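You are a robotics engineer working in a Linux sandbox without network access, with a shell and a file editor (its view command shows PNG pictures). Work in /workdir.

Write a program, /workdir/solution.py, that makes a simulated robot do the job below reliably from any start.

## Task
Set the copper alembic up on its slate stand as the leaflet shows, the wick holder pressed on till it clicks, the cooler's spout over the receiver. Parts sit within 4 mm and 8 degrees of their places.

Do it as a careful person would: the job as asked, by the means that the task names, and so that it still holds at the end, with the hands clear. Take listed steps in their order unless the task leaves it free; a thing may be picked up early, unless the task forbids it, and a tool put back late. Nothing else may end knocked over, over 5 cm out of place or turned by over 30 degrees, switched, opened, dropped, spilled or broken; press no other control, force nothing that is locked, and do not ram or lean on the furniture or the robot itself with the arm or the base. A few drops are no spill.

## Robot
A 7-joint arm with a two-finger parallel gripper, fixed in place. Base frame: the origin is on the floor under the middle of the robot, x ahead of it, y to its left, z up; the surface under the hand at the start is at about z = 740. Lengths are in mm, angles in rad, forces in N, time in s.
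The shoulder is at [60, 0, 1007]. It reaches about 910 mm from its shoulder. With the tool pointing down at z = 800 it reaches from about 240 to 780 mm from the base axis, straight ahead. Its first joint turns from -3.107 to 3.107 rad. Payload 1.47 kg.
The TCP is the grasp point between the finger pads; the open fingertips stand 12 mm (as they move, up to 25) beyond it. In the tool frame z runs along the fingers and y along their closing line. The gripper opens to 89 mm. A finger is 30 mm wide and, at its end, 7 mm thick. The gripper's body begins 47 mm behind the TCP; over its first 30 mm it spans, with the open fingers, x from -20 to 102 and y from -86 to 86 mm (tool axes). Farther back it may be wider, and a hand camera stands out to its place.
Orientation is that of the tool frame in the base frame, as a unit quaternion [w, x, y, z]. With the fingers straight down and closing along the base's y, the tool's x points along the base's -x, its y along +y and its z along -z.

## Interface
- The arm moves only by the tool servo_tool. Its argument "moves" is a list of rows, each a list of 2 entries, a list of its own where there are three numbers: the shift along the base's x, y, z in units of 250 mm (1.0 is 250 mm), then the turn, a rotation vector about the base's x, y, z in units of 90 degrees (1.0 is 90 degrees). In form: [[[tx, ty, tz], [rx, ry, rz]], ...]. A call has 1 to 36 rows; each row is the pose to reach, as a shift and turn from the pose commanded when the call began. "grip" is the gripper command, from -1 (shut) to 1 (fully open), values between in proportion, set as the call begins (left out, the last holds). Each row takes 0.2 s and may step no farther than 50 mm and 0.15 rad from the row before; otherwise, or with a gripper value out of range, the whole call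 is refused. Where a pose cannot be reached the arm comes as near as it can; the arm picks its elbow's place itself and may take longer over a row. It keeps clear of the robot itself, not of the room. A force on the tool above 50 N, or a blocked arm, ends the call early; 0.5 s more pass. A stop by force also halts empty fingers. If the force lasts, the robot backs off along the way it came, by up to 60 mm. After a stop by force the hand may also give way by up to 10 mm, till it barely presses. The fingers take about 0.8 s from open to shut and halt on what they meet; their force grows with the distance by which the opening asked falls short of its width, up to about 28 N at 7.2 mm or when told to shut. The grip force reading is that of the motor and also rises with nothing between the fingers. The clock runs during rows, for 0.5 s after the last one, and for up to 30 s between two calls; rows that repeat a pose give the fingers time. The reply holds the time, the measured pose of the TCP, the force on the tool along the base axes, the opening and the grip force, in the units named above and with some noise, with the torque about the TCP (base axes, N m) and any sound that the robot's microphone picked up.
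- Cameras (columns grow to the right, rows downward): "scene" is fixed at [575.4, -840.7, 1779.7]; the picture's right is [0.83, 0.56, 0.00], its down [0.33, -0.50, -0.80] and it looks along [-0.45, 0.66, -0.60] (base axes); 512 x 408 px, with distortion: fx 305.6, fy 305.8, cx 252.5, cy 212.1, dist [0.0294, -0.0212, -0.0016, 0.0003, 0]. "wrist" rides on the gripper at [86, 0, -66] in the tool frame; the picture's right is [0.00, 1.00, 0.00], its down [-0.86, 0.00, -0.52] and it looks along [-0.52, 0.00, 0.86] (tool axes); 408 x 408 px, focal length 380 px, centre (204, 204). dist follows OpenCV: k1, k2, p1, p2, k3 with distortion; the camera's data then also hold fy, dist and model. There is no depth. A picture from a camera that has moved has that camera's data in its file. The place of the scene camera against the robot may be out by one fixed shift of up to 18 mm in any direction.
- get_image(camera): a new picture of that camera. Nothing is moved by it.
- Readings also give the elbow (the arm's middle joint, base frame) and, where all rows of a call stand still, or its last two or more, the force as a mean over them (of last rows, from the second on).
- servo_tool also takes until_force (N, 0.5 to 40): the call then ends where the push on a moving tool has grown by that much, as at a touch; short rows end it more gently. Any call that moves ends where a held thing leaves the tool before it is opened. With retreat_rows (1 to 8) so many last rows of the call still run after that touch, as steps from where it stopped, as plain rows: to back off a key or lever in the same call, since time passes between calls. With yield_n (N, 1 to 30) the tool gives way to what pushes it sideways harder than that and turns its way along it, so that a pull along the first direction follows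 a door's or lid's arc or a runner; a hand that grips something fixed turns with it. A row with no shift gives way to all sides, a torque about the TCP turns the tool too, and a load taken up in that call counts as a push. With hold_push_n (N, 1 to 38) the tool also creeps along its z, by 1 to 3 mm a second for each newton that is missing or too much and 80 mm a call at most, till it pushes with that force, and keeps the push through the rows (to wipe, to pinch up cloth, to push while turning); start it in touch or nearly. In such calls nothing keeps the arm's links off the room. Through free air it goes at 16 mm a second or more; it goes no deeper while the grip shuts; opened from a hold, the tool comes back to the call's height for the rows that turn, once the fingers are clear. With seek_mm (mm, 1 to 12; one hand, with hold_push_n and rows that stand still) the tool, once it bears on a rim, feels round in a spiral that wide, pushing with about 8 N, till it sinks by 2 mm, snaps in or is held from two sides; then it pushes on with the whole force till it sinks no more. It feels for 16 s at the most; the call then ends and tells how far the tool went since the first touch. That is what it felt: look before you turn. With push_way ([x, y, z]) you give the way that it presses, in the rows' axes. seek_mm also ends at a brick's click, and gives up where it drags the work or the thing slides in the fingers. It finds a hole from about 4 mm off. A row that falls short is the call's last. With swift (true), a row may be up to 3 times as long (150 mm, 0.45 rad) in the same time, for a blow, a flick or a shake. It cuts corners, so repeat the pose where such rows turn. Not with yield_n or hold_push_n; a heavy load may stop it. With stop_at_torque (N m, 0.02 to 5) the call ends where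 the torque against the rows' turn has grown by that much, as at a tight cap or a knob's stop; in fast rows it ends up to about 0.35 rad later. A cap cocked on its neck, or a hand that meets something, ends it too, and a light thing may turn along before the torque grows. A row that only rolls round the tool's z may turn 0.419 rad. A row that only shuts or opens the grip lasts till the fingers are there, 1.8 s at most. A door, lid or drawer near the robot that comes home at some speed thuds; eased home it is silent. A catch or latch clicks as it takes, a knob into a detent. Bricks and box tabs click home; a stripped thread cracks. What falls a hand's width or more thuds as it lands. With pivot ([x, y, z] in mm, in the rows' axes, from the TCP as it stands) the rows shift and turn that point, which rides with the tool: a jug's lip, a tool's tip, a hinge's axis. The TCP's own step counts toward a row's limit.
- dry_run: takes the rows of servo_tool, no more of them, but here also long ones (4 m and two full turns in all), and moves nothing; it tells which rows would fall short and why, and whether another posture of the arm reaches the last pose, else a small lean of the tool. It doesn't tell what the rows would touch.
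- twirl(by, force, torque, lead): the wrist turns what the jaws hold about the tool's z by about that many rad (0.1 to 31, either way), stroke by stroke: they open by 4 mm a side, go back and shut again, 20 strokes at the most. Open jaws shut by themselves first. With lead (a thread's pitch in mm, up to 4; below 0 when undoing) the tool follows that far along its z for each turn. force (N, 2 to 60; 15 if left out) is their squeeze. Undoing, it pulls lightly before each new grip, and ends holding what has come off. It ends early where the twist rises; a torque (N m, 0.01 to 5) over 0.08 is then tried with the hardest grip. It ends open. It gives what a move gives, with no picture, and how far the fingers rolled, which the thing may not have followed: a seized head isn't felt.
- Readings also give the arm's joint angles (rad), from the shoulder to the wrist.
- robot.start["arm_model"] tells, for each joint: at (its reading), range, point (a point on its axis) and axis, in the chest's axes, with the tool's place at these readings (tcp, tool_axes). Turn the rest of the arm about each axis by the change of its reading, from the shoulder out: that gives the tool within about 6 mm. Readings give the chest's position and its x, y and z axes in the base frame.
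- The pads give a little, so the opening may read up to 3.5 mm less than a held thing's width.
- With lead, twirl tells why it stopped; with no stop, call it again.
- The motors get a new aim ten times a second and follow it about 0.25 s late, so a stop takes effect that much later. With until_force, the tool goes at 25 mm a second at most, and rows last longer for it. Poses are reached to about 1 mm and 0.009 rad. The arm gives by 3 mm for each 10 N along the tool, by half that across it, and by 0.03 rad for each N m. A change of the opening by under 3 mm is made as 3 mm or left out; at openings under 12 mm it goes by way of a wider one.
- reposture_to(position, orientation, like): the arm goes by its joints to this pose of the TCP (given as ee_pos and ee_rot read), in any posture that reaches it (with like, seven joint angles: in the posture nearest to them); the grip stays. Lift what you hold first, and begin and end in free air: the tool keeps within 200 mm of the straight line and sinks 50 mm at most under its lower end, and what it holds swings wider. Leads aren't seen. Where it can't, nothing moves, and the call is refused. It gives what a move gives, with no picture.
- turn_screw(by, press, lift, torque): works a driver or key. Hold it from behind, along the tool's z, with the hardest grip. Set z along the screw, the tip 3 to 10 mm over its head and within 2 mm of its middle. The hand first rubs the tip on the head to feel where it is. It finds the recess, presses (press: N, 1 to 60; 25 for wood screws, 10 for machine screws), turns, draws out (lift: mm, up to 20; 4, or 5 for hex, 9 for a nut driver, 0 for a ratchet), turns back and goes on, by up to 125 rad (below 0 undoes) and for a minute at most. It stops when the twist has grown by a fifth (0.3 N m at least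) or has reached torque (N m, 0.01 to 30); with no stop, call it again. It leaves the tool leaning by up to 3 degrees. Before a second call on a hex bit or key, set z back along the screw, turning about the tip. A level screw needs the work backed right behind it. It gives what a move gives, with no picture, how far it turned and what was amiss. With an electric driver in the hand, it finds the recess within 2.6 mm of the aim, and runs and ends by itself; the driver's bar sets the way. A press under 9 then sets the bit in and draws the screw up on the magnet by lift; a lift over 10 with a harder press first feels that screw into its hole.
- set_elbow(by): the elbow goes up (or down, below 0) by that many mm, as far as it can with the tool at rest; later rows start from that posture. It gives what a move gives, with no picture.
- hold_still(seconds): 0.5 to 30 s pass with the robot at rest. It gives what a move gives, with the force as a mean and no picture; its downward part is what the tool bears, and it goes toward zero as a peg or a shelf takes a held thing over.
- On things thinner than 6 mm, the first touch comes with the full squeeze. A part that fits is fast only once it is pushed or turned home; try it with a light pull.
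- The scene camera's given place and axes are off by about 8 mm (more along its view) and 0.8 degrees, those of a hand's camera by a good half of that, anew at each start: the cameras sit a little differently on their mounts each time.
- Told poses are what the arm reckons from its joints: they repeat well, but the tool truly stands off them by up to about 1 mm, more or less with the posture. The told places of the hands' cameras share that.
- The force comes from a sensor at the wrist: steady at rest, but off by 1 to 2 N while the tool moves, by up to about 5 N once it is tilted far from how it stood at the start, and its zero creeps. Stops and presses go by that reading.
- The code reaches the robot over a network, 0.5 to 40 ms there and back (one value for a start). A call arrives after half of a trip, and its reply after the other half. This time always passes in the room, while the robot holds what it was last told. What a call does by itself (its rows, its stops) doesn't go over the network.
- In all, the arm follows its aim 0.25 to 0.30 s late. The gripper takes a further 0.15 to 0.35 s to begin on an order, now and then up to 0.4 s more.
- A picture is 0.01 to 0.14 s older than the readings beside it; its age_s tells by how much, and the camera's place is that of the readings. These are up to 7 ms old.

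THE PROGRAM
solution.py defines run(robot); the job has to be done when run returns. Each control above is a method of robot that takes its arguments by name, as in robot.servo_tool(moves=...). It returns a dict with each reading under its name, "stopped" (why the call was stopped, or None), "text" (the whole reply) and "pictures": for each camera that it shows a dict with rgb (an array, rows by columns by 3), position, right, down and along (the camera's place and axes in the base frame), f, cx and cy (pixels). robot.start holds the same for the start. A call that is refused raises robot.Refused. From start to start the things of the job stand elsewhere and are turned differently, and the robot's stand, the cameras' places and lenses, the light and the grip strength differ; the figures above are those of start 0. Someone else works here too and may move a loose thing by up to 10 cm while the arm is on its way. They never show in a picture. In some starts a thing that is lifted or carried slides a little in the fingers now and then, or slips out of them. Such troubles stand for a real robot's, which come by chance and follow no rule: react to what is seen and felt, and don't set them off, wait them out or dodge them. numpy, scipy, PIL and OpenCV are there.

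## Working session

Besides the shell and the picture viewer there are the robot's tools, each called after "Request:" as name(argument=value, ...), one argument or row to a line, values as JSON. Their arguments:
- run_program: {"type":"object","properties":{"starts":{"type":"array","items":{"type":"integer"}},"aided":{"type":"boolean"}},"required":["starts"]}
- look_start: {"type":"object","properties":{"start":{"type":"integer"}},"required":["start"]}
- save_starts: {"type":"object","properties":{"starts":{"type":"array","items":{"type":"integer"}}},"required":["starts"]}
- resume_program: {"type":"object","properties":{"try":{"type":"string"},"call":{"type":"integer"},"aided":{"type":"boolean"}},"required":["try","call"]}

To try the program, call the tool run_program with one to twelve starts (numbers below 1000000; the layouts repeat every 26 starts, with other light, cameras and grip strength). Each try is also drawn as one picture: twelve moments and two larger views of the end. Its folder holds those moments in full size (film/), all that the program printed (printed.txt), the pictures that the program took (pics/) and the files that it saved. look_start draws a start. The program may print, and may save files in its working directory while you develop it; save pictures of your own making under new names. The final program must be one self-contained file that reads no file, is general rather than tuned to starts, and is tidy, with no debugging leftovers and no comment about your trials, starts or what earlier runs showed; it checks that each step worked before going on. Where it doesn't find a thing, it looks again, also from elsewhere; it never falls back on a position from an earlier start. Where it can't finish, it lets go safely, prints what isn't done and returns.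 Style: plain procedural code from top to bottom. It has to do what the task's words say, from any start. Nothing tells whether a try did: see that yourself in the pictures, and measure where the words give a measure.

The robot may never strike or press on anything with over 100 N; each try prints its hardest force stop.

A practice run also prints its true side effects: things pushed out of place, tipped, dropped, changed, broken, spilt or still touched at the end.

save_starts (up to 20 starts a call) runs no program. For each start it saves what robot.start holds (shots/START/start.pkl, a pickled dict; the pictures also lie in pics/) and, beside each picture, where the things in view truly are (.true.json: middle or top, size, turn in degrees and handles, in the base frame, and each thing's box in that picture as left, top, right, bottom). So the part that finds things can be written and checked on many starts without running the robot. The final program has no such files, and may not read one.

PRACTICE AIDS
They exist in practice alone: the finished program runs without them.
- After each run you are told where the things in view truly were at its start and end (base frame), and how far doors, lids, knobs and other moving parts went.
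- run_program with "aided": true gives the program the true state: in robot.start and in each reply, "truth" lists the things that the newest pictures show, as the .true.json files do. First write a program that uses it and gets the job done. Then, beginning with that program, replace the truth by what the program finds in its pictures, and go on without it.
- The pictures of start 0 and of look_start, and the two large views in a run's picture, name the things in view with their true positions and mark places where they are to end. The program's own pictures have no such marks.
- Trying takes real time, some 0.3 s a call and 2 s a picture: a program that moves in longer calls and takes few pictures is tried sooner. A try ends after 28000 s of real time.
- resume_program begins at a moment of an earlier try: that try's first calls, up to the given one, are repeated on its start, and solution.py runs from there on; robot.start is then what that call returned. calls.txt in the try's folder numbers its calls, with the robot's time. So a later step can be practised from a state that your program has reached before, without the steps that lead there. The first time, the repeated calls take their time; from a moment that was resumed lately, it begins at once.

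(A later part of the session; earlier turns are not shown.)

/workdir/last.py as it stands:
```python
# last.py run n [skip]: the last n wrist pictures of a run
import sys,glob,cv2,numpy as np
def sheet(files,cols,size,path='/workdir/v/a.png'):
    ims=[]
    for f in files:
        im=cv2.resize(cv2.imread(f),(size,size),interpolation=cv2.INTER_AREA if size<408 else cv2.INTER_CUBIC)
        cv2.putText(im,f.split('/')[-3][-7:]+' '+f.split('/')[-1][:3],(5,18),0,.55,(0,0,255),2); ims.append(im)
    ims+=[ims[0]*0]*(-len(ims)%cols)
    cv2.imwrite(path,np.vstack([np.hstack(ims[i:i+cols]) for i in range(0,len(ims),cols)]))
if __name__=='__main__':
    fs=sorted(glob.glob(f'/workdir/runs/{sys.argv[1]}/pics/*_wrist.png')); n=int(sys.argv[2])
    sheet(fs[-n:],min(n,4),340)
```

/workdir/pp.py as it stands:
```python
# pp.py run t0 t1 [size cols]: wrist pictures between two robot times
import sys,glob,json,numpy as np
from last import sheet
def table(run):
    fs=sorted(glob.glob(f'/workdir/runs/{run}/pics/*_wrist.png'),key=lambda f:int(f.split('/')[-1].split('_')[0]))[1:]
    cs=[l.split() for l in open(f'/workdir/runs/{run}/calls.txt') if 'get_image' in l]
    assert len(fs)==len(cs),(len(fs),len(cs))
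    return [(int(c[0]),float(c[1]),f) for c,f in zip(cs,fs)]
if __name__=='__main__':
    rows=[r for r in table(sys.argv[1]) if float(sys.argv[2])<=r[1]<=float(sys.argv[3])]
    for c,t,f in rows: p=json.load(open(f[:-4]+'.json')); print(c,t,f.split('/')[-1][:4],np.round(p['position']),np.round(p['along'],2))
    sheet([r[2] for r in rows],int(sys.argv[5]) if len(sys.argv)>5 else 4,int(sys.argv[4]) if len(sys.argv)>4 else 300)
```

```bash
cd /workdir; awk '$1>=44 && $1<=260 {printf "%s:%s ", $1,substr($4,1,1)} END{print ""}' runs/043_start88/calls.txt; python3 pp.py 043_start88 75 200 255 5
```

```text
44:r 45:r 46:r 47:g 48:r 49:r 50:g 51:r 52:g 53:r 54:s 55:g 56:s 57:s 58:s 59:s 60:s 61:r 62:s 63:g 64:r 65:g 66:r 67:s 68:g 69:s 70:s 71:s 72:s 73:s 74:r 75:s 76:g 77:r 78:g 79:r 80:s 81:g 82:s 83:s 84:s 85:s 86:s 87:r 88:s 89:g 90:r 91:g 92:r 93:s 94:g 95:s 96:s 97:s 98:s 99:s 100:r 101:s 102:g 103:r 104:g 105:r 106:s 107:g 108:s 109:s 110:s 111:s 112:s 113:r 114:s 115:g 116:r 117:g 118:r 119:s 120:g 121:s 122:s 123:s 124:s 125:s 126:r 127:s 128:g 129:r 130:g 131:r 132:s 133:g 134:s 135:s 136:s 137:s 138:s 139:r 140:s 141:g 142:r 143:g 144:r 145:g 146:r 147:g 148:r 149:g 150:r 151:g 152:r 153:g 154:r 155:g 156:r 157:r 158:g 159:r 160:g 161:r 162:g 163:r 164:g 165:r 166:g 167:r 168:g 169:r 170:g 171:r 172:g 173:r 174:r 175:g 176:r 177:g 178:r 179:g 180:r 181:g 182:r 183:g 184:r 185:g 186:r 187:r 188:g 189:r 190:g 191:r 192:s 193:g 194:s 195:s 196:s 197:s 198:r 199:s 200:g 201:r 202:g 203:r 204:g 205:r 206:g 207:r 208:g 209:r 210:g 211:r 212:g 213:r 214:g 215:r 216:g 217:r 218:g 219:r 220:g 221:r 222:g 223:r 224:g 225:r 226:g 227:r 228:g 229:r 230:g 231:r 232:r 233:g 234:r 235:g 236:r 237:g 238:r 239:g 240:r 241:r 242:r 243:g 244:r 245:r 246:r 247:g 248:r 249:r 250:g 251:r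 252:g 253:r 254:s 255:g 256:s 257:s 258:s 259:s 260:g 
50 94.4 062_ [390. 211. 924.] [-0.26  0.46 -0.85]
52 97.7 065_ [389. 372. 924.] [-0.27 -0.46 -0.85]
55 103.4 069_ [424. 297. 930.] [-0.51 -0.04 -0.86]
63 114.3 078_ [436. 291. 924.] [-0.53  0.   -0.85]
65 117.6 081_ [296. 371. 925.] [ 0.27 -0.46 -0.85]
68 123.9 085_ [425. 295. 928.] [-0.52 -0.03 -0.85]
76 135.6 094_ [437. 291. 924.] [-0.53 -0.   -0.85]
78 138.9 097_ [297. 371. 924.] [ 0.27 -0.46 -0.85]
81 145.1 100_ [424. 306. 927.] [-0.51 -0.09 -0.85]
89 157.0 110_ [436. 292. 924.] [-0.53  0.   -0.85]
91 160.3 112_ [297. 371. 924.] [ 0.26 -0.46 -0.85]
94 166.6 116_ [426. 295. 928.] [-0.52 -0.02 -0.85]
102 177.7 125_ [437. 292. 924.] [-0.53  0.   -0.85]
104 181.0 127_ [297. 372. 924.] [ 0.26 -0.46 -0.85]
107 187.1 131_ [422. 317. 928.] [-0.49 -0.16 -0.85]
115 198.2 140_ [425. 339. 924.] [-0.46 -0.26 -0.85]
```

View /workdir/v/a.png

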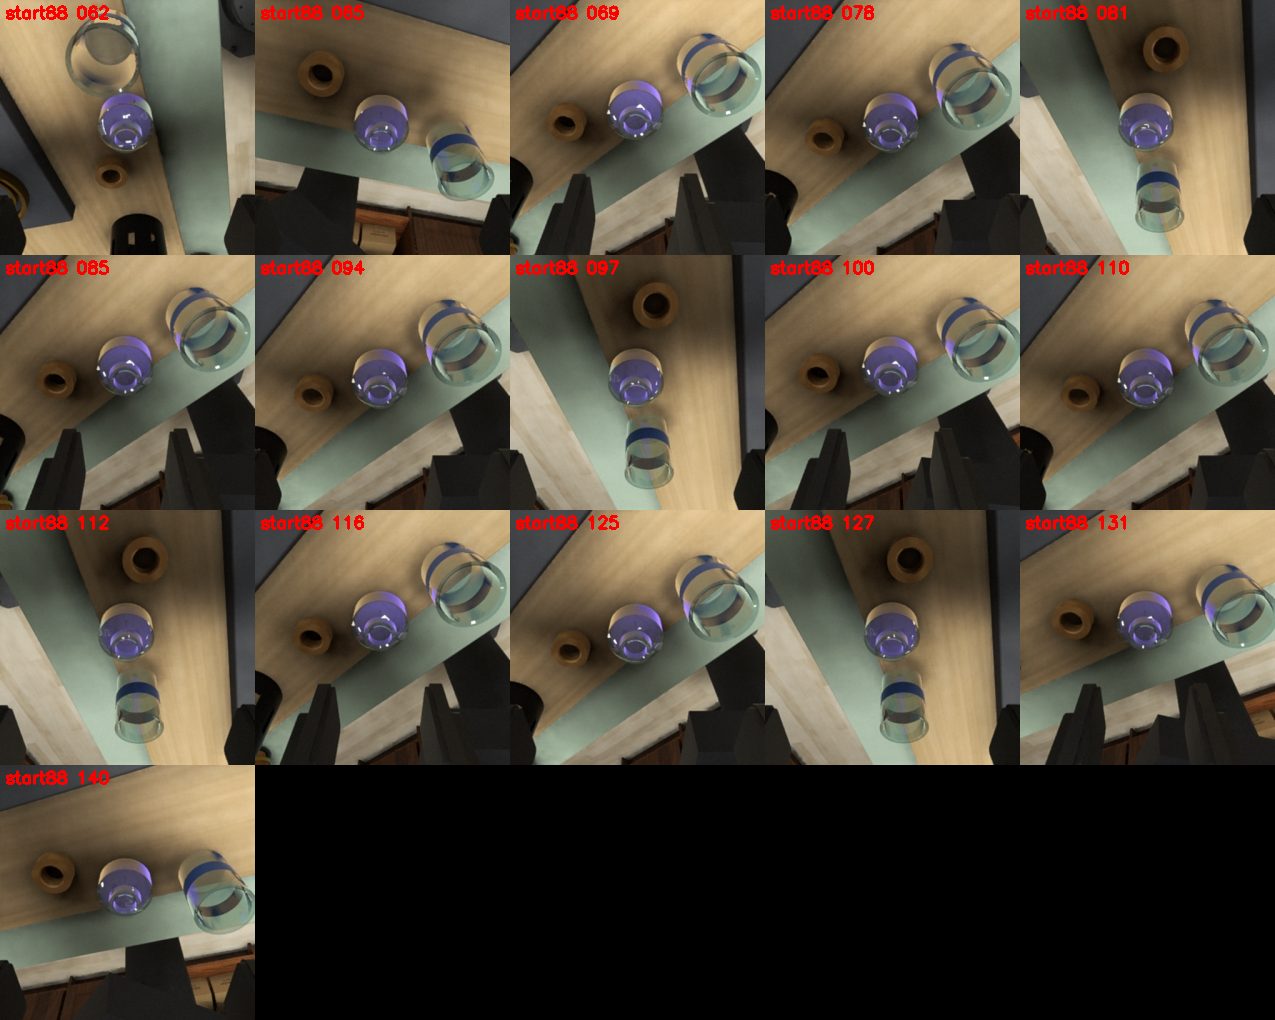

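```bash
cd /workdir; cmp solution.py v/sol_042.py && echo same; wc -l solution.py; ls; ls src; cat raw.py; cat pp.py
```

```text
same
2046 solution.py
acc.py
base.py
build.sh
calls.py
collect_body.py
crops.py
dev.py
devtail.py
e1.py
e2.py
e3.py
e4.py
e5.py
e6.py
e7.py
ed.py
final.py
fs1.py
gt.py
last.py
mk.sh
mosaic.py
nb.sh
nt.sh
p1.py
p2.py
p3.py
p4.py
pic.py
pics
pp.py
raw.py
runs
shapefit.py
shots
show.py
solution.py
src
start0
t1.py
t10.py
t11.py
t12.py
t13.py
t14.py
t15.py
t16.py
t17.py
t18.py
t19.py
t19p.py
t2.py
t20.py
t21.py
t22.py
t23.py
t24.py
t25.py
t26.py
t3.py
t4.py
t5.py
t6.py
t7.py
t8.py
t9.py
tab.py
testfind.py
v
x1.py
x_burner.py
x_drop.py
x_holder.py
x_pipe.py
x_res.py
x_spout.py
z.py
10_head.py
20_shapes.py
25_models.py
30_see.py
35_find.py
40_arm.py
45_move.py
50_look.py
60_plan.py
70_work.py
# offline access to a run that has only pictures
exec(open('/workdir/dev.py').read())
import json
def raw_view(f,opening=FULL_OPENING):
    p=json.load(open(f[:-4]+'.json')); p['rgb']=cv2.imread(f)[:,:,::-1].copy()
    job.tool=told_pose(p)@np.linalg.inv(job.mount); job.opening=opening
    v=make_view(p); v.call=int(f.split('/')[-1][:3]); return v
def raw(run,stand_xy,heading=-45):
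    fs=sorted(glob.glob(f'/workdir/runs/{run}/pics/*_wrist.png'))
    p=json.load(open(fs[0][:-4]+'.json'))
    job.mount=pose([86,0,-66],Rotation.from_matrix(np.c_[[0,1,0],[-0.856,0,-0.517],[-0.517,0,0.856]]).as_rotvec())
    import os
    sp='/workdir/shots/%s/start.pkl'%run.split('start')[1]
    if os.path.exists(sp): prepare(SimpleNamespace(start=pickle.load(open(sp,'rb'))))
    job.mount_error=np.eye(4); job.poses={}; job.held=None; job.table=740.; job.margin=3
    F={int(f.split('/')[-1][:3]):f for f in fs}
    V=[raw_view(f) for f in fs[1:22]]
    S=pose([*stand_xy,752],np.radians(heading)*UP)
    S=measure_stand(S,V,(14,10,6,4,-2,-1.5)); S=measure_stand(S,V,(6,-2,-1.5,-1.2,-1))
    job.slate_colour=slate_colour(V[2:]); print('stand',S[:3,3],np.degrees(heading_of(S)))
    return F,S
# pp.py run t0 t1 [size cols]: wrist pictures between two robot times
import sys,glob,json,numpy as np
from last import sheet
def table(run):
    fs=sorted(glob.glob(f'/workdir/runs/{run}/pics/*_wrist.png'),key=lambda f:int(f.split('/')[-1].split('_')[0]))[1:]
    cs=[l.split() for l in open(f'/workdir/runs/{run}/calls.txt') if 'get_image' in l]
    assert len(fs)==len(cs),(len(fs),len(cs))
    return [(int(c[0]),float(c[1]),f) for c,f in zip(cs,fs)]
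if __name__=='__main__':
    rows=[r for r in table(sys.argv[1]) if float(sys.argv[2])<=r[1]<=float(sys.argv[3])]
    for c,t,f in rows: p=json.load(open(f[:-4]+'.json')); print(c,t,f.split('/')[-1][:4],np.round(p['position']),np.round(p['along'],2))
    sheet([r[2] for r in rows],int(sys.argv[5]) if len(sys.argv)>5 else 4,int(sys.argv[4]) if len(sys.argv)>4 else 300)
```

```bash
cd /workdir; sed -n 1,420p solution.py
```

```text
"""Sets the copper alembic up on its slate stand, part by part, in the order of the leaflet.

Everything is found with the wrist camera by fitting the parts' known shapes to the edges in
its pictures. Lengths are in mm; poses are 4 x 4 matrices in the base frame.
"""
import functools
from types import SimpleNamespace

import cv2
import numpy as np
from scipy import ndimage
from scipy.spatial import cKDTree
from scipy.spatial.transform import Rotation

UP = np.array([0.0, 0.0, 1.0])
TABLE_Z = 740.0
BOARD_THICKNESS = 12.0
FULL_OPENING = 88.8
MAST = np.array([-100.0, 167.0])
STRAIGHT_ELBOW = 0.6
STANDOFF = 55.0
HOVER = 32.0
ROOMY = 36.0
BODY_MARGIN = 3.0
GIVE = np.array([0.15, 0.15, 0.3])
LIKELY = 0.65
COLOURS = ["copper", "brass", "bluish", "busy", "black"]

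job = SimpleNamespace()


class Trouble(Exception):
    """A step did not work out; the message says which."""


class Slipped(Trouble):
    """The fingers have lost the part."""


# ---------------------------------------------------------------- poses

def unit(v):
    return v / (np.linalg.norm(v, axis=-1, keepdims=True) + 1e-12)


def pose(place=(0, 0, 0), turn=(0, 0, 0)):
    """Pose, or stack of poses, from places and rotation vectors."""
    place, turn = np.broadcast_arrays(np.asarray(place, float), np.asarray(turn, float))
    T = np.zeros(place.shape[:-1] + (4, 4))
    T[..., :3, :3] = Rotation.from_rotvec(turn.reshape(-1, 3).copy()).as_matrix().reshape(T[..., :3, :3].shape)
    T[..., :3, 3] = place
    T[..., 3, 3] = 1
    return T


def carry(T, points):
    """Points of a frame, expressed in the frame that T is given in."""
    points = np.asarray(points, float)
    moved = points @ np.swapaxes(T[..., :3, :3], -1, -2)
    return moved + (T[..., :3, 3] if points.ndim == 1 or T.ndim == 2 else T[..., None, :3, 3])


def shifted(T, by):
    T = T.copy()
    T[..., :3, 3] += by
    return T


def nudged(T, step, pivot):
    """T shifted by step[:3] and turned by step[3:] about the pivot."""
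    return pose(pivot + step[:3], step[3:]) @ shifted(T, -pivot)


def turn_between(A, B):
    """Rotation vector, in base axes, that takes pose A's axes to B's."""
    return Rotation.from_matrix(B[..., :3, :3] @ np.swapaxes(A[..., :3, :3], -1, -2)).as_rotvec()


def angle_between(a, b):
    return np.arccos(np.clip((unit(a) * unit(b)).sum(-1), -1, 1))


def tilt_of(T):
    return np.degrees(angle_between(T[..., :3, 2], UP))


def heading_of(T):
    return np.arctan2(T[..., 1, 0], T[..., 0, 0])


def leaning(lean, heading):
    """Rotation vectors that tip the vertical by lean toward the compass direction heading."""
    lean, heading = np.broadcast_arrays(lean, heading)
    return np.stack([-np.sin(heading) * lean, np.cos(heading) * lean, 0.0 * lean], -1)


def spins(count):
    """Turns about the z axis, evenly spread round the circle."""
    return pose(turn=np.arange(count)[:, None] * 2 * np.pi / count * UP)


def combinations(*ranges):
    return [a.ravel() for a in np.meshgrid(*ranges, indexing="ij")]


# ---------------------------------------------------------------- shapes

def piece(kind, **fields):
    empty = np.zeros((0, 3))
    blank = dict(clear=False, skin=None, crease=empty, crease_way=empty, crease_normal=empty)
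    return SimpleNamespace(kind=kind, **{**blank, **fields})


def gap_map(section):
    """Distance from a turned piece, its hollows filled, by radius and height in half millimetres."""
    filled = np.maximum.accumulate(section[:, ::-1], axis=1)[:, ::-1]
    filled = np.pad(filled, ((160, 160), (0, 160))) > 0
    return (ndimage.distance_transform_edt(~filled) - ndimage.distance_transform_edt(filled))[::2, ::2] / 4


def turned(outline, at=(0, 0, 0), clear=False):
    """A lathe-turned piece. Its outline runs (radius, height) outward from the foot, up and back in;
    a word in it names the material from there on. A clear piece hides nothing."""
    corners, materials = [], []
    for entry in outline:
        if isinstance(entry, str):
            material = entry
        else:
            corners.append(entry)
            materials.append(material)
    corners, materials = np.array(corners, float), np.array(materials[1:])
    ways = np.diff(corners, axis=0)
    normals = unit(ways[:, ::-1] * [1, -1])
    sharp = (angle_between(normals[:-1], normals[1:]) > 0.55) | (materials[:-1] != materials[1:])
    blend = np.r_[normals[:1], unit(normals[:-1] + normals[1:]), normals[-1:]]
    is_crease = np.r_[True, sharp, True]
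    rows, smooth = [], []
    for i, way in enumerate(ways):
        count = int(np.ceil(np.linalg.norm(way) / 2.2))
        share = (np.arange(count)[:, None] + 0.5) / count
        first, last = (normals[i] if is_crease[j] else blend[j] for j in (i, i + 1))
        rows.append(np.c_[corners[i] + share * way, unit(first + share * (last - first))])
        smooth += [True] * (count - 1) + [not is_crease[i + 1]]
    rows = np.concatenate(rows)

    def spun(flat, count):
        turn = np.arange(count) * 2 * np.pi / count
        r, z = np.broadcast_arrays(flat[..., :1], flat[..., 1:] + 0 * turn)
        return np.stack([r * np.cos(turn), r * np.sin(turn), z], -1)

    circles = [(corners[i], blend[i], max(16, int(2.2 * corners[i, 0])))
               for i in np.flatnonzero(is_crease & (corners[:, 0] > 1))]
    section = np.zeros((int(corners[:, 1].max() * 4) + 3, int(corners[:, 0].max() * 4) + 3), np.uint8)
    cv2.fillPoly(section, [np.rint(corners * 4).astype(np.int32)], 1)
    around = 48 if corners[:, 0].max() > 12 else 24
    return piece("turned", at=np.array(at, float), corners=corners, section=section, materials=materials, clear=clear,
                 gaps=gap_map(section), skin=spun(rows[:, :2], around) + at, skin_normal=spun(rows[:, 2:], around),
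                 smooth=np.array(smooth[:-1]),
                 crease=np.concatenate([spun(c, n) for c, _, n in circles]) + at,
                 crease_way=np.concatenate([np.cross(UP, spun(np.array([1.0, 0]), n)) for _, _, n in circles]),
                 crease_normal=np.concatenate([spun(b, n) for _, b, n in circles]))


def tube(material, radius, path):
    """A thin tube along a path of (x, z) points."""
    path = np.array(path, float)
    run = np.r_[0, np.cumsum(np.linalg.norm(np.diff(path, axis=0), axis=1))]
    at = np.linspace(1, run[-1] - 1, int(run[-1] / 2))
    centres = np.c_[np.interp(at, run, path[:, 0]), 0 * at, np.interp(at, run, path[:, 1])]
    across = np.cross(unit(np.gradient(centres, axis=0)), [0, 1, 0])
    turn = np.arange(16)[:, None] * np.pi / 8
    normals = across[:, None] * np.cos(turn) + np.sin(turn) * [0, 1, 0]
    return piece("tube", centres=centres, radius=radius, skin=centres[:, None] + radius * normals, skin_normal=normals,
                 smooth=np.zeros(len(at) - 1, bool), material=material, tree=cKDTree(centres))


def slab(low, high):
    """A box, seen by its top and bottom edges."""
    low, high = np.array(low, float), np.array(high, float)
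    points, ways, normals = [], [], []
    for long, side, level in zip(*combinations([0, 1], [0, 1], [0, 1])):
        line = np.tile([low, high][level], (int((high - low)[long] / 5), 1))
        line[:, long] = np.linspace(low[long] + 3, high[long] - 3, len(line))
        line[:, 1 - long] = [low, high][side][1 - long]
        points.append(line)
        ways.append(0 * line + np.eye(3)[long])
        normals.append(0 * line + unit(np.eye(3)[1 - long] * (2 * side - 1) + UP))
    return piece("slab", low=low, high=high, crease=np.concatenate(points), crease_way=np.concatenate(ways),
                 crease_normal=np.concatenate(normals))


def surface_dots(shape, count):
    """Evenly spread dots on the outside of a piece, its mouths capped: places, normals, materials, area of each."""
    if shape.kind == "tube":
        rows = np.linspace(0, len(shape.skin) - 1, count // 2).astype(int)
        columns = 7 * np.arange(len(rows)) % 16
        area = 4 * np.pi * shape.radius * len(shape.skin) / len(rows)
        return shape.skin[rows, columns], shape.skin_normal[rows, columns], [shape.material] * len(rows), area
    heights = shape.corners[:, 1]
    last = heights.argmax()
    first = np.flatnonzero(heights[:last] == heights.min())[-1]
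    corners = np.r_[[[0, heights.min()]], shape.corners[first:last + 1], [[0, heights.max()]]]
    materials = shape.materials[np.clip(np.arange(first - 1, last + 1), 0, last - 1)]
    fine = np.linspace(0, len(corners) - 1, 50 * (len(corners) - 1) + 1)
    r, z = (np.interp(fine, np.arange(len(corners)), corners[:, k]) for k in (0, 1))
    areas = np.cumsum(np.pi * (r[1:] + r[:-1]) * np.hypot(np.diff(r), np.diff(z)))
    at = np.searchsorted(areas, (np.arange(count) + 0.5) / count * areas[-1])
    turn = np.arange(count) * 2.39996
    outward = np.c_[np.cos(turn), np.sin(turn), 0 * turn]
    normals = unit(outward * np.diff(z)[at, None] - UP * np.diff(r)[at, None])
    return shape.at + outward * r[at, None] + UP * z[at, None], normals, materials[at // 50], areas[-1] / count


def model(*pieces, **fields):
    """A rigid thing made of pieces, with dots on its surface and the ball that holds it."""
    dots, normals, materials, areas = [], [], [], []
    for shape in pieces:
        if shape.kind == "slab":
            found = np.stack(combinations(*zip(shape.low, shape.high)), 1), np.zeros((8, 3)), ["plain"] * 8, 0.0
        else:
            found = surface_dots(shape, 260 if shape is pieces[0] else 50)
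        for collected, new in zip((dots, normals, materials), found):
            collected.append(new)
        areas += [found[3]] * len(found[0])
    dots = np.concatenate(dots)
    middle = UP * (dots[:, 2].min() + dots[:, 2].max()) / 2
    looks = ["busy" if m in ("steel", "glass") else m for m in np.concatenate(materials)]
    colours = np.array([COLOURS.index(look) if look in COLOURS else -1 for look in looks])
    return SimpleNamespace(pieces=pieces, dots=dots, normals=np.concatenate(normals), areas=np.array(areas),
                           colours=colours, colour=np.bincount(colours + 1, minlength=2)[1:].argmax(), middle=middle,
                           size=np.linalg.norm(dots - middle, axis=1).max() + 1, **fields)


def gap_to(shape, points):
    """Distance of points (model frame) from a piece; below zero inside it."""
    if shape.kind == "slab":
        over = np.maximum(shape.low - points, points - shape.high)
        return np.linalg.norm(np.maximum(over, 0), axis=1) + np.minimum(over.max(1), 0)
    if shape.kind == "tube":
        return shape.tree.query(points)[0] - shape.radius
    local = points - shape.at
    cell = np.c_[2 * local[:, 2] + 80.5, 2 * np.hypot(local[:, 0], local[:, 1]) + 0.5]
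    within = np.clip(cell, 0, np.array(shape.gaps.shape) - 1)
    return shape.gaps[tuple(within.astype(int).T)] + np.abs(cell - within).max(1) / 3


def is_inside(shape, points):
    if shape.kind == "slab":
        return ((points > shape.low) & (points < shape.high)).all(-1)
    local = points - shape.at
    rows, columns = shape.section.shape
    r = np.minimum(np.hypot(local[..., 0], local[..., 1]) * 4 + 0.5, columns - 1).astype(int)
    z = np.clip(local[..., 2] * 4 + 0.5, -1, rows - 1).astype(int)
    return shape.section[z, r] > 0


def is_hidden(thing, points, eye):
    """Which points (model frame) the model's own solid hides from the eye."""
    hidden = np.zeros(len(points), bool)
    rays = unit(eye - points)
    for shape in thing.pieces:
        if shape.kind == "tube" or shape.clear:
            continue
        if shape.kind == "slab":
            centre, size = (shape.low + shape.high) / 2, np.linalg.norm(shape.high - shape.low) / 2
            steps = np.array([1.5, 4, 9, 20, 45])
        else:
            radius, height = shape.corners.max(0)
            foot = shape.corners[:, 1].min()
            centre, size = shape.at + UP * (height + foot) / 2, np.hypot(radius, (height - foot) / 2)
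            steps = np.arange(0, 2 * size, 1.4)
        nearest = ((centre - points) * rays).sum(1)
        miss = np.linalg.norm(centre - points - nearest[:, None] * rays, axis=1)
        test = np.flatnonzero((miss < size) & (nearest > -size) & ~hidden)
        begin = np.maximum(nearest[test] - size, 0)[:, None]
        samples = points[test, None] + (begin + steps)[..., None] * rays[test, None]
        hidden[test] = is_inside(shape, samples).any(1)
    return hidden


def visible_edges(thing, eye):
    """Points on the creases and outlines that the eye (model frame) sees, each with the normal
    of the plane through the eye that touches the edge there."""
    points, planes, normals = [], [], []
    for shape in thing.pieces:
        across = unit(np.cross(shape.crease_way, shape.crease - eye))
        points.append(shape.crease)
        planes.append(across * np.where((across * shape.crease_normal).sum(1, keepdims=True) < 0, -1, 1))
        normals.append(shape.crease_normal)
        if shape.skin is None:
            continue
        facing = ((eye - shape.skin) * shape.skin_normal).sum(2)
        for axis in (0, 1):
            beside = np.roll(facing, -1, axis)
            flips = facing * beside < 0
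            if axis == 0:
                flips &= np.r_[shape.smooth, False][:, None]
            i, j = np.nonzero(flips)
            k, m = (i + 1, j) if axis == 0 else (i, (j + 1) % facing.shape[1])
            share = (facing[i, j] / (facing[i, j] - beside[i, j]))[:, None]
            normal = unit(shape.skin_normal[i, j] * (1 - share) + shape.skin_normal[k, m] * share)
            points.append(shape.skin[i, j] * (1 - share) + shape.skin[k, m] * share)
            planes.append(normal)
            normals.append(normal)
    points, planes, normals = (np.concatenate(a) for a in (points, planes, normals))
    seen = ~is_hidden(thing, points + 0.5 * normals, eye)
    return points[seen], planes[seen]


# ---------------------------------------------------------------- the kit

SLATE = 17.5
PIPE_RADIUS = 5.0


def ring(inner, outer, top, chamfer, along):
    return turned(["brass", (inner, SLATE), (outer, SLATE), (outer, top), (inner + chamfer, top),
                   (inner, top - chamfer), (inner, SLATE)], (along, 0, 0))


def pipe_end(along, level):
    return turned(["brass", (0, 0), (3, 0), (4, 1.5), (4, 13), (6.9, 13), (6.9, 18.3), (4.8, 18.3)], (along, 0, level))


def post(along, top):
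    return turned(["wood", (0, 0), (10.9, 0), (10.9, top), (0, top)], (along, 95, 0))


STAND = model(
    slab((-139.6, -54.6, 1), (139.6, 54.6, SLATE)),
    ring(21, 24.6, 24, 1.2, -85), ring(29.5, 34.1, 27, 2, -85), ring(19.2, 22.6, 26, 1.2, 105),
    turned(["brass", (0, SLATE), (22, SLATE), (22, 23.8), (10.9, 23.8), (10.9, 80.3), (34, 80.3), (34, 99), (31.8, 99),
            (29.7, 97), (29.7, 85.3), (0, 85.3)], (45, 0, 0)))
RINGLESS_STAND = model(STAND.pieces[0], STAND.pieces[-1])
BOARD = model(slab((-340, -150, -12), (340, 130, 0)))
WICK_REST = turned(["wood", (7.8, 0), (14, 0), (14, 12), (7.8, 12), (7.8, 0)], (-100, -105, 0))
POSTS = model(post(-60, 86.3), post(70, 16.3), WICK_REST)
PIPE_ON_BOARD = pose([5, 95, 3.3])
LEAFLET = model(slab((-210, 0, -40), (210, 297, 0)))
LEAFLET_SLOPE = np.radians(63)

# The parts, in the leaflet's order. A part's origin is the middle of its foot; zones are the stretches
# (radius, from height, to height) where the fingers may take it; it rests on a base at the given place,
# which it enters by depth.
PARTS = {
    "burner": model(
        turned(["bluish", (0, 0), (20, 0), (20, 18), (11, 24), "glass", (11, 32), (7.7, 32), (7.5, 24)], clear=True),
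        turned(["bluish", (0, 2), (18, 2), (18, 14.5), (0, 14.5)]),
        zones=[(20, 1, 18), (11, 24, 32)], base="stand", place=(-85, 0, SLATE), depth=7),
    "wick holder": model(
        turned(["brass", (0, 0), (6, 0), (7, 1), (7, 6.5), (11, 6.5), (11, 15), (10, 16), (3, 16), "cotton", (3, 23),
                (0, 23)]),
        zones=[(11, 6.5, 15)], base="burner", place=(0, 0, 25.5), depth=6.5),
    "stove": model(
        turned(["black", (26, 0), (28.5, 0), (28.5, 64), (27.2, 64), (25.8, 62.5), (26, 0)]),
        zones=[(28.5, 2, 64)], base="stand", place=(-85, 0, SLATE), depth=10),
    "boiler": model(
        turned(["copper", (0, 0), (23.5, 0), (25, 1.6), (25, 6), (31, 6), (37.2, 14), (40.3, 22), (41.9, 30),
                (41.6, 38), (39.7, 46), (35.5, 54), (29.2, 60), (22.9, 64.2), (22.9, 82), (22.2, 82), (20.5, 80.3),
                (20.5, 64), (0, 64)]),
        zones=[(23, 64.5, 82)], base="stove", place=(0, 0, 58), depth=6),
    "column": model(
        turned(["copper", (0, 0), (18.1, 0), (19.5, 1.4), (19.5, 10), "brass", (24.9, 10), (24.9, 14), (22.9, 14),
                "copper", (22.9, 58), (21.8, 58), (20.3, 56.5), (20.3, 22), (0, 22)]),
        zones=[(23, 14.5, 58)], base="boiler", place=(0, 0, 72), depth=10),
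    "herb insert": model(
        turned(["steel", (0, 0), (18.1, 0), (19.1, 1), (19.1, 22.1), (18, 22.1), "bluish", (18, 23.3), (2.4, 23.3),
                "steel", (2.4, 40), (6.5, 40), (6.5, 51), (5.5, 52), (0, 52)]),
        zones=[(6.5, 40, 51.5), (19, 1, 22)], base="column", place=(0, 0, 22), depth=36),
    "dome": model(
        turned(["copper", (0, 30), (16.7, 22), (16.7, 0), (18.3, 0), (19.7, 1.4), (19.7, 9), (22.9, 9), (27.1, 15),
                (28.1, 21), (28.1, 27), (25.7, 33), (21.7, 39), (15.3, 45), (10.2, 49), (8.1, 51.8), "brass",
                (8.1, 65.9), (6.6, 65.9), (4.6, 63.9), (4.6, 51.8), (0, 51.8)]),
        zones=[(8, 52, 66), (28, 19, 28)], base="column", place=(0, 0, 49), depth=9),
    "receiver": model(
        turned(["glass", (0, 0), (18.1, 0), (18.1, 20.1), "bluish", (18.1, 32), "glass", (18.1, 50), (15.5, 50),
                (15.5, 3), (0, 3)]),
        zones=[(18, 2, 50)], base="stand", place=(105, 0, SLATE), depth=9),
    "cooler": model(
        turned(["copper", (0, 0), (28, 0), (29, 1), (29, 74), (27.5, 74), (26.1, 72.5), (26.1, 4.2), (0, 4.2)]),
        tube("brass", 2.8, [(29, 9.5), (52, 7.2), (57.7, 2.7)]),
        zones=[(29, 25, 74)], base="stand", place=(45, 0, 85.3), depth=14),
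    "coil": model(
        turned(["copper", (0, 0), (23.5, 0), (24.5, 1), (24.5, 4.1), (24.3, 7), (24.3, 58), (23.3, 60), (21.3, 61),
                (18.3, 58), (4.9, 58), (4.9, 82.2), "brass", (8.1, 82.2), (8.1, 104.1), (6.6, 104.1), (4.6, 102.1),
                (4.6, 88), (0, 88)]),
        zones=[(8, 82.5, 104)], base="cooler", place=(0, 0, 4.2), depth=70),
    "pipe": model(
        tube("copper", PIPE_RADIUS, [(-65, 88), (-65, 105.3), (-62, 113.6), (-53.1, 117.6), (-30.3, 117.6),
                                     (58, 66.6), (62.9, 61), (65, 55), (65, 18)]),
        pipe_end(-65, 70), pipe_end(65, 0),
        zones=[], base="coil", place=(-65, 0, 91), depth=13),
}
# The pipe's straight stretches, each with its z axis along the tube: the slanted one and the long leg.
PIPE_SLANT, PIPE_SLANT_LENGTH = pose([-30.3, 0, 117.6], [0, np.radians(120), 0]), 102
PIPE_LEG = pose([65, 0, 18])
SPOUT = model(PARTS["cooler"].pieces[1])
THINGS = {"stand": STAND, "board": BOARD, "posts": POSTS, "leaflet": LEAFLET, **PARTS}
KEYED = ("cooler", "pipe")
COVERS = {"burner": "stove", "wick holder": "stove", "herb insert": "dome"}
SHUTS_IN = {"stove": 48.5, "dome": 25}
ROUND_PARTS = [name for name in PARTS if name != "pipe"]
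LOOKALIKES = [("copper", ["boiler", "column", "dome", "cooler", "coil"]), ("black", ["stove"]),
              ("bluish", ["burner", "herb insert", "receiver"]), ("brass", ["wick holder"]), ("busy", ROUND_PARTS)]


# ---------------------------------------------------------------- pictures

def told_pose(picture):
    axes = np.c_[picture["right"], picture["down"], picture["along"]]
    return pose(picture["position"], Rotation.from_matrix(axes).as_rotvec())


def make_view(picture):
    """A wrist picture with its colour gradients and the pose that the tool had."""
    rgb = picture["rgb"].astype(np.float32) / 255
    tool = told_pose(picture) @ np.linalg.inv(job.mount)
    tool[:3, 3] = job.tool[:3, 3]
    mix = np.array([[0.33, 0.33, 0.33], [2.0, -2.0, 0], [0.75, 0.75, -1.5]], np.float32)
    channels = cv2.GaussianBlur(rgb @ mix.T, (0, 0), 0.7)
```

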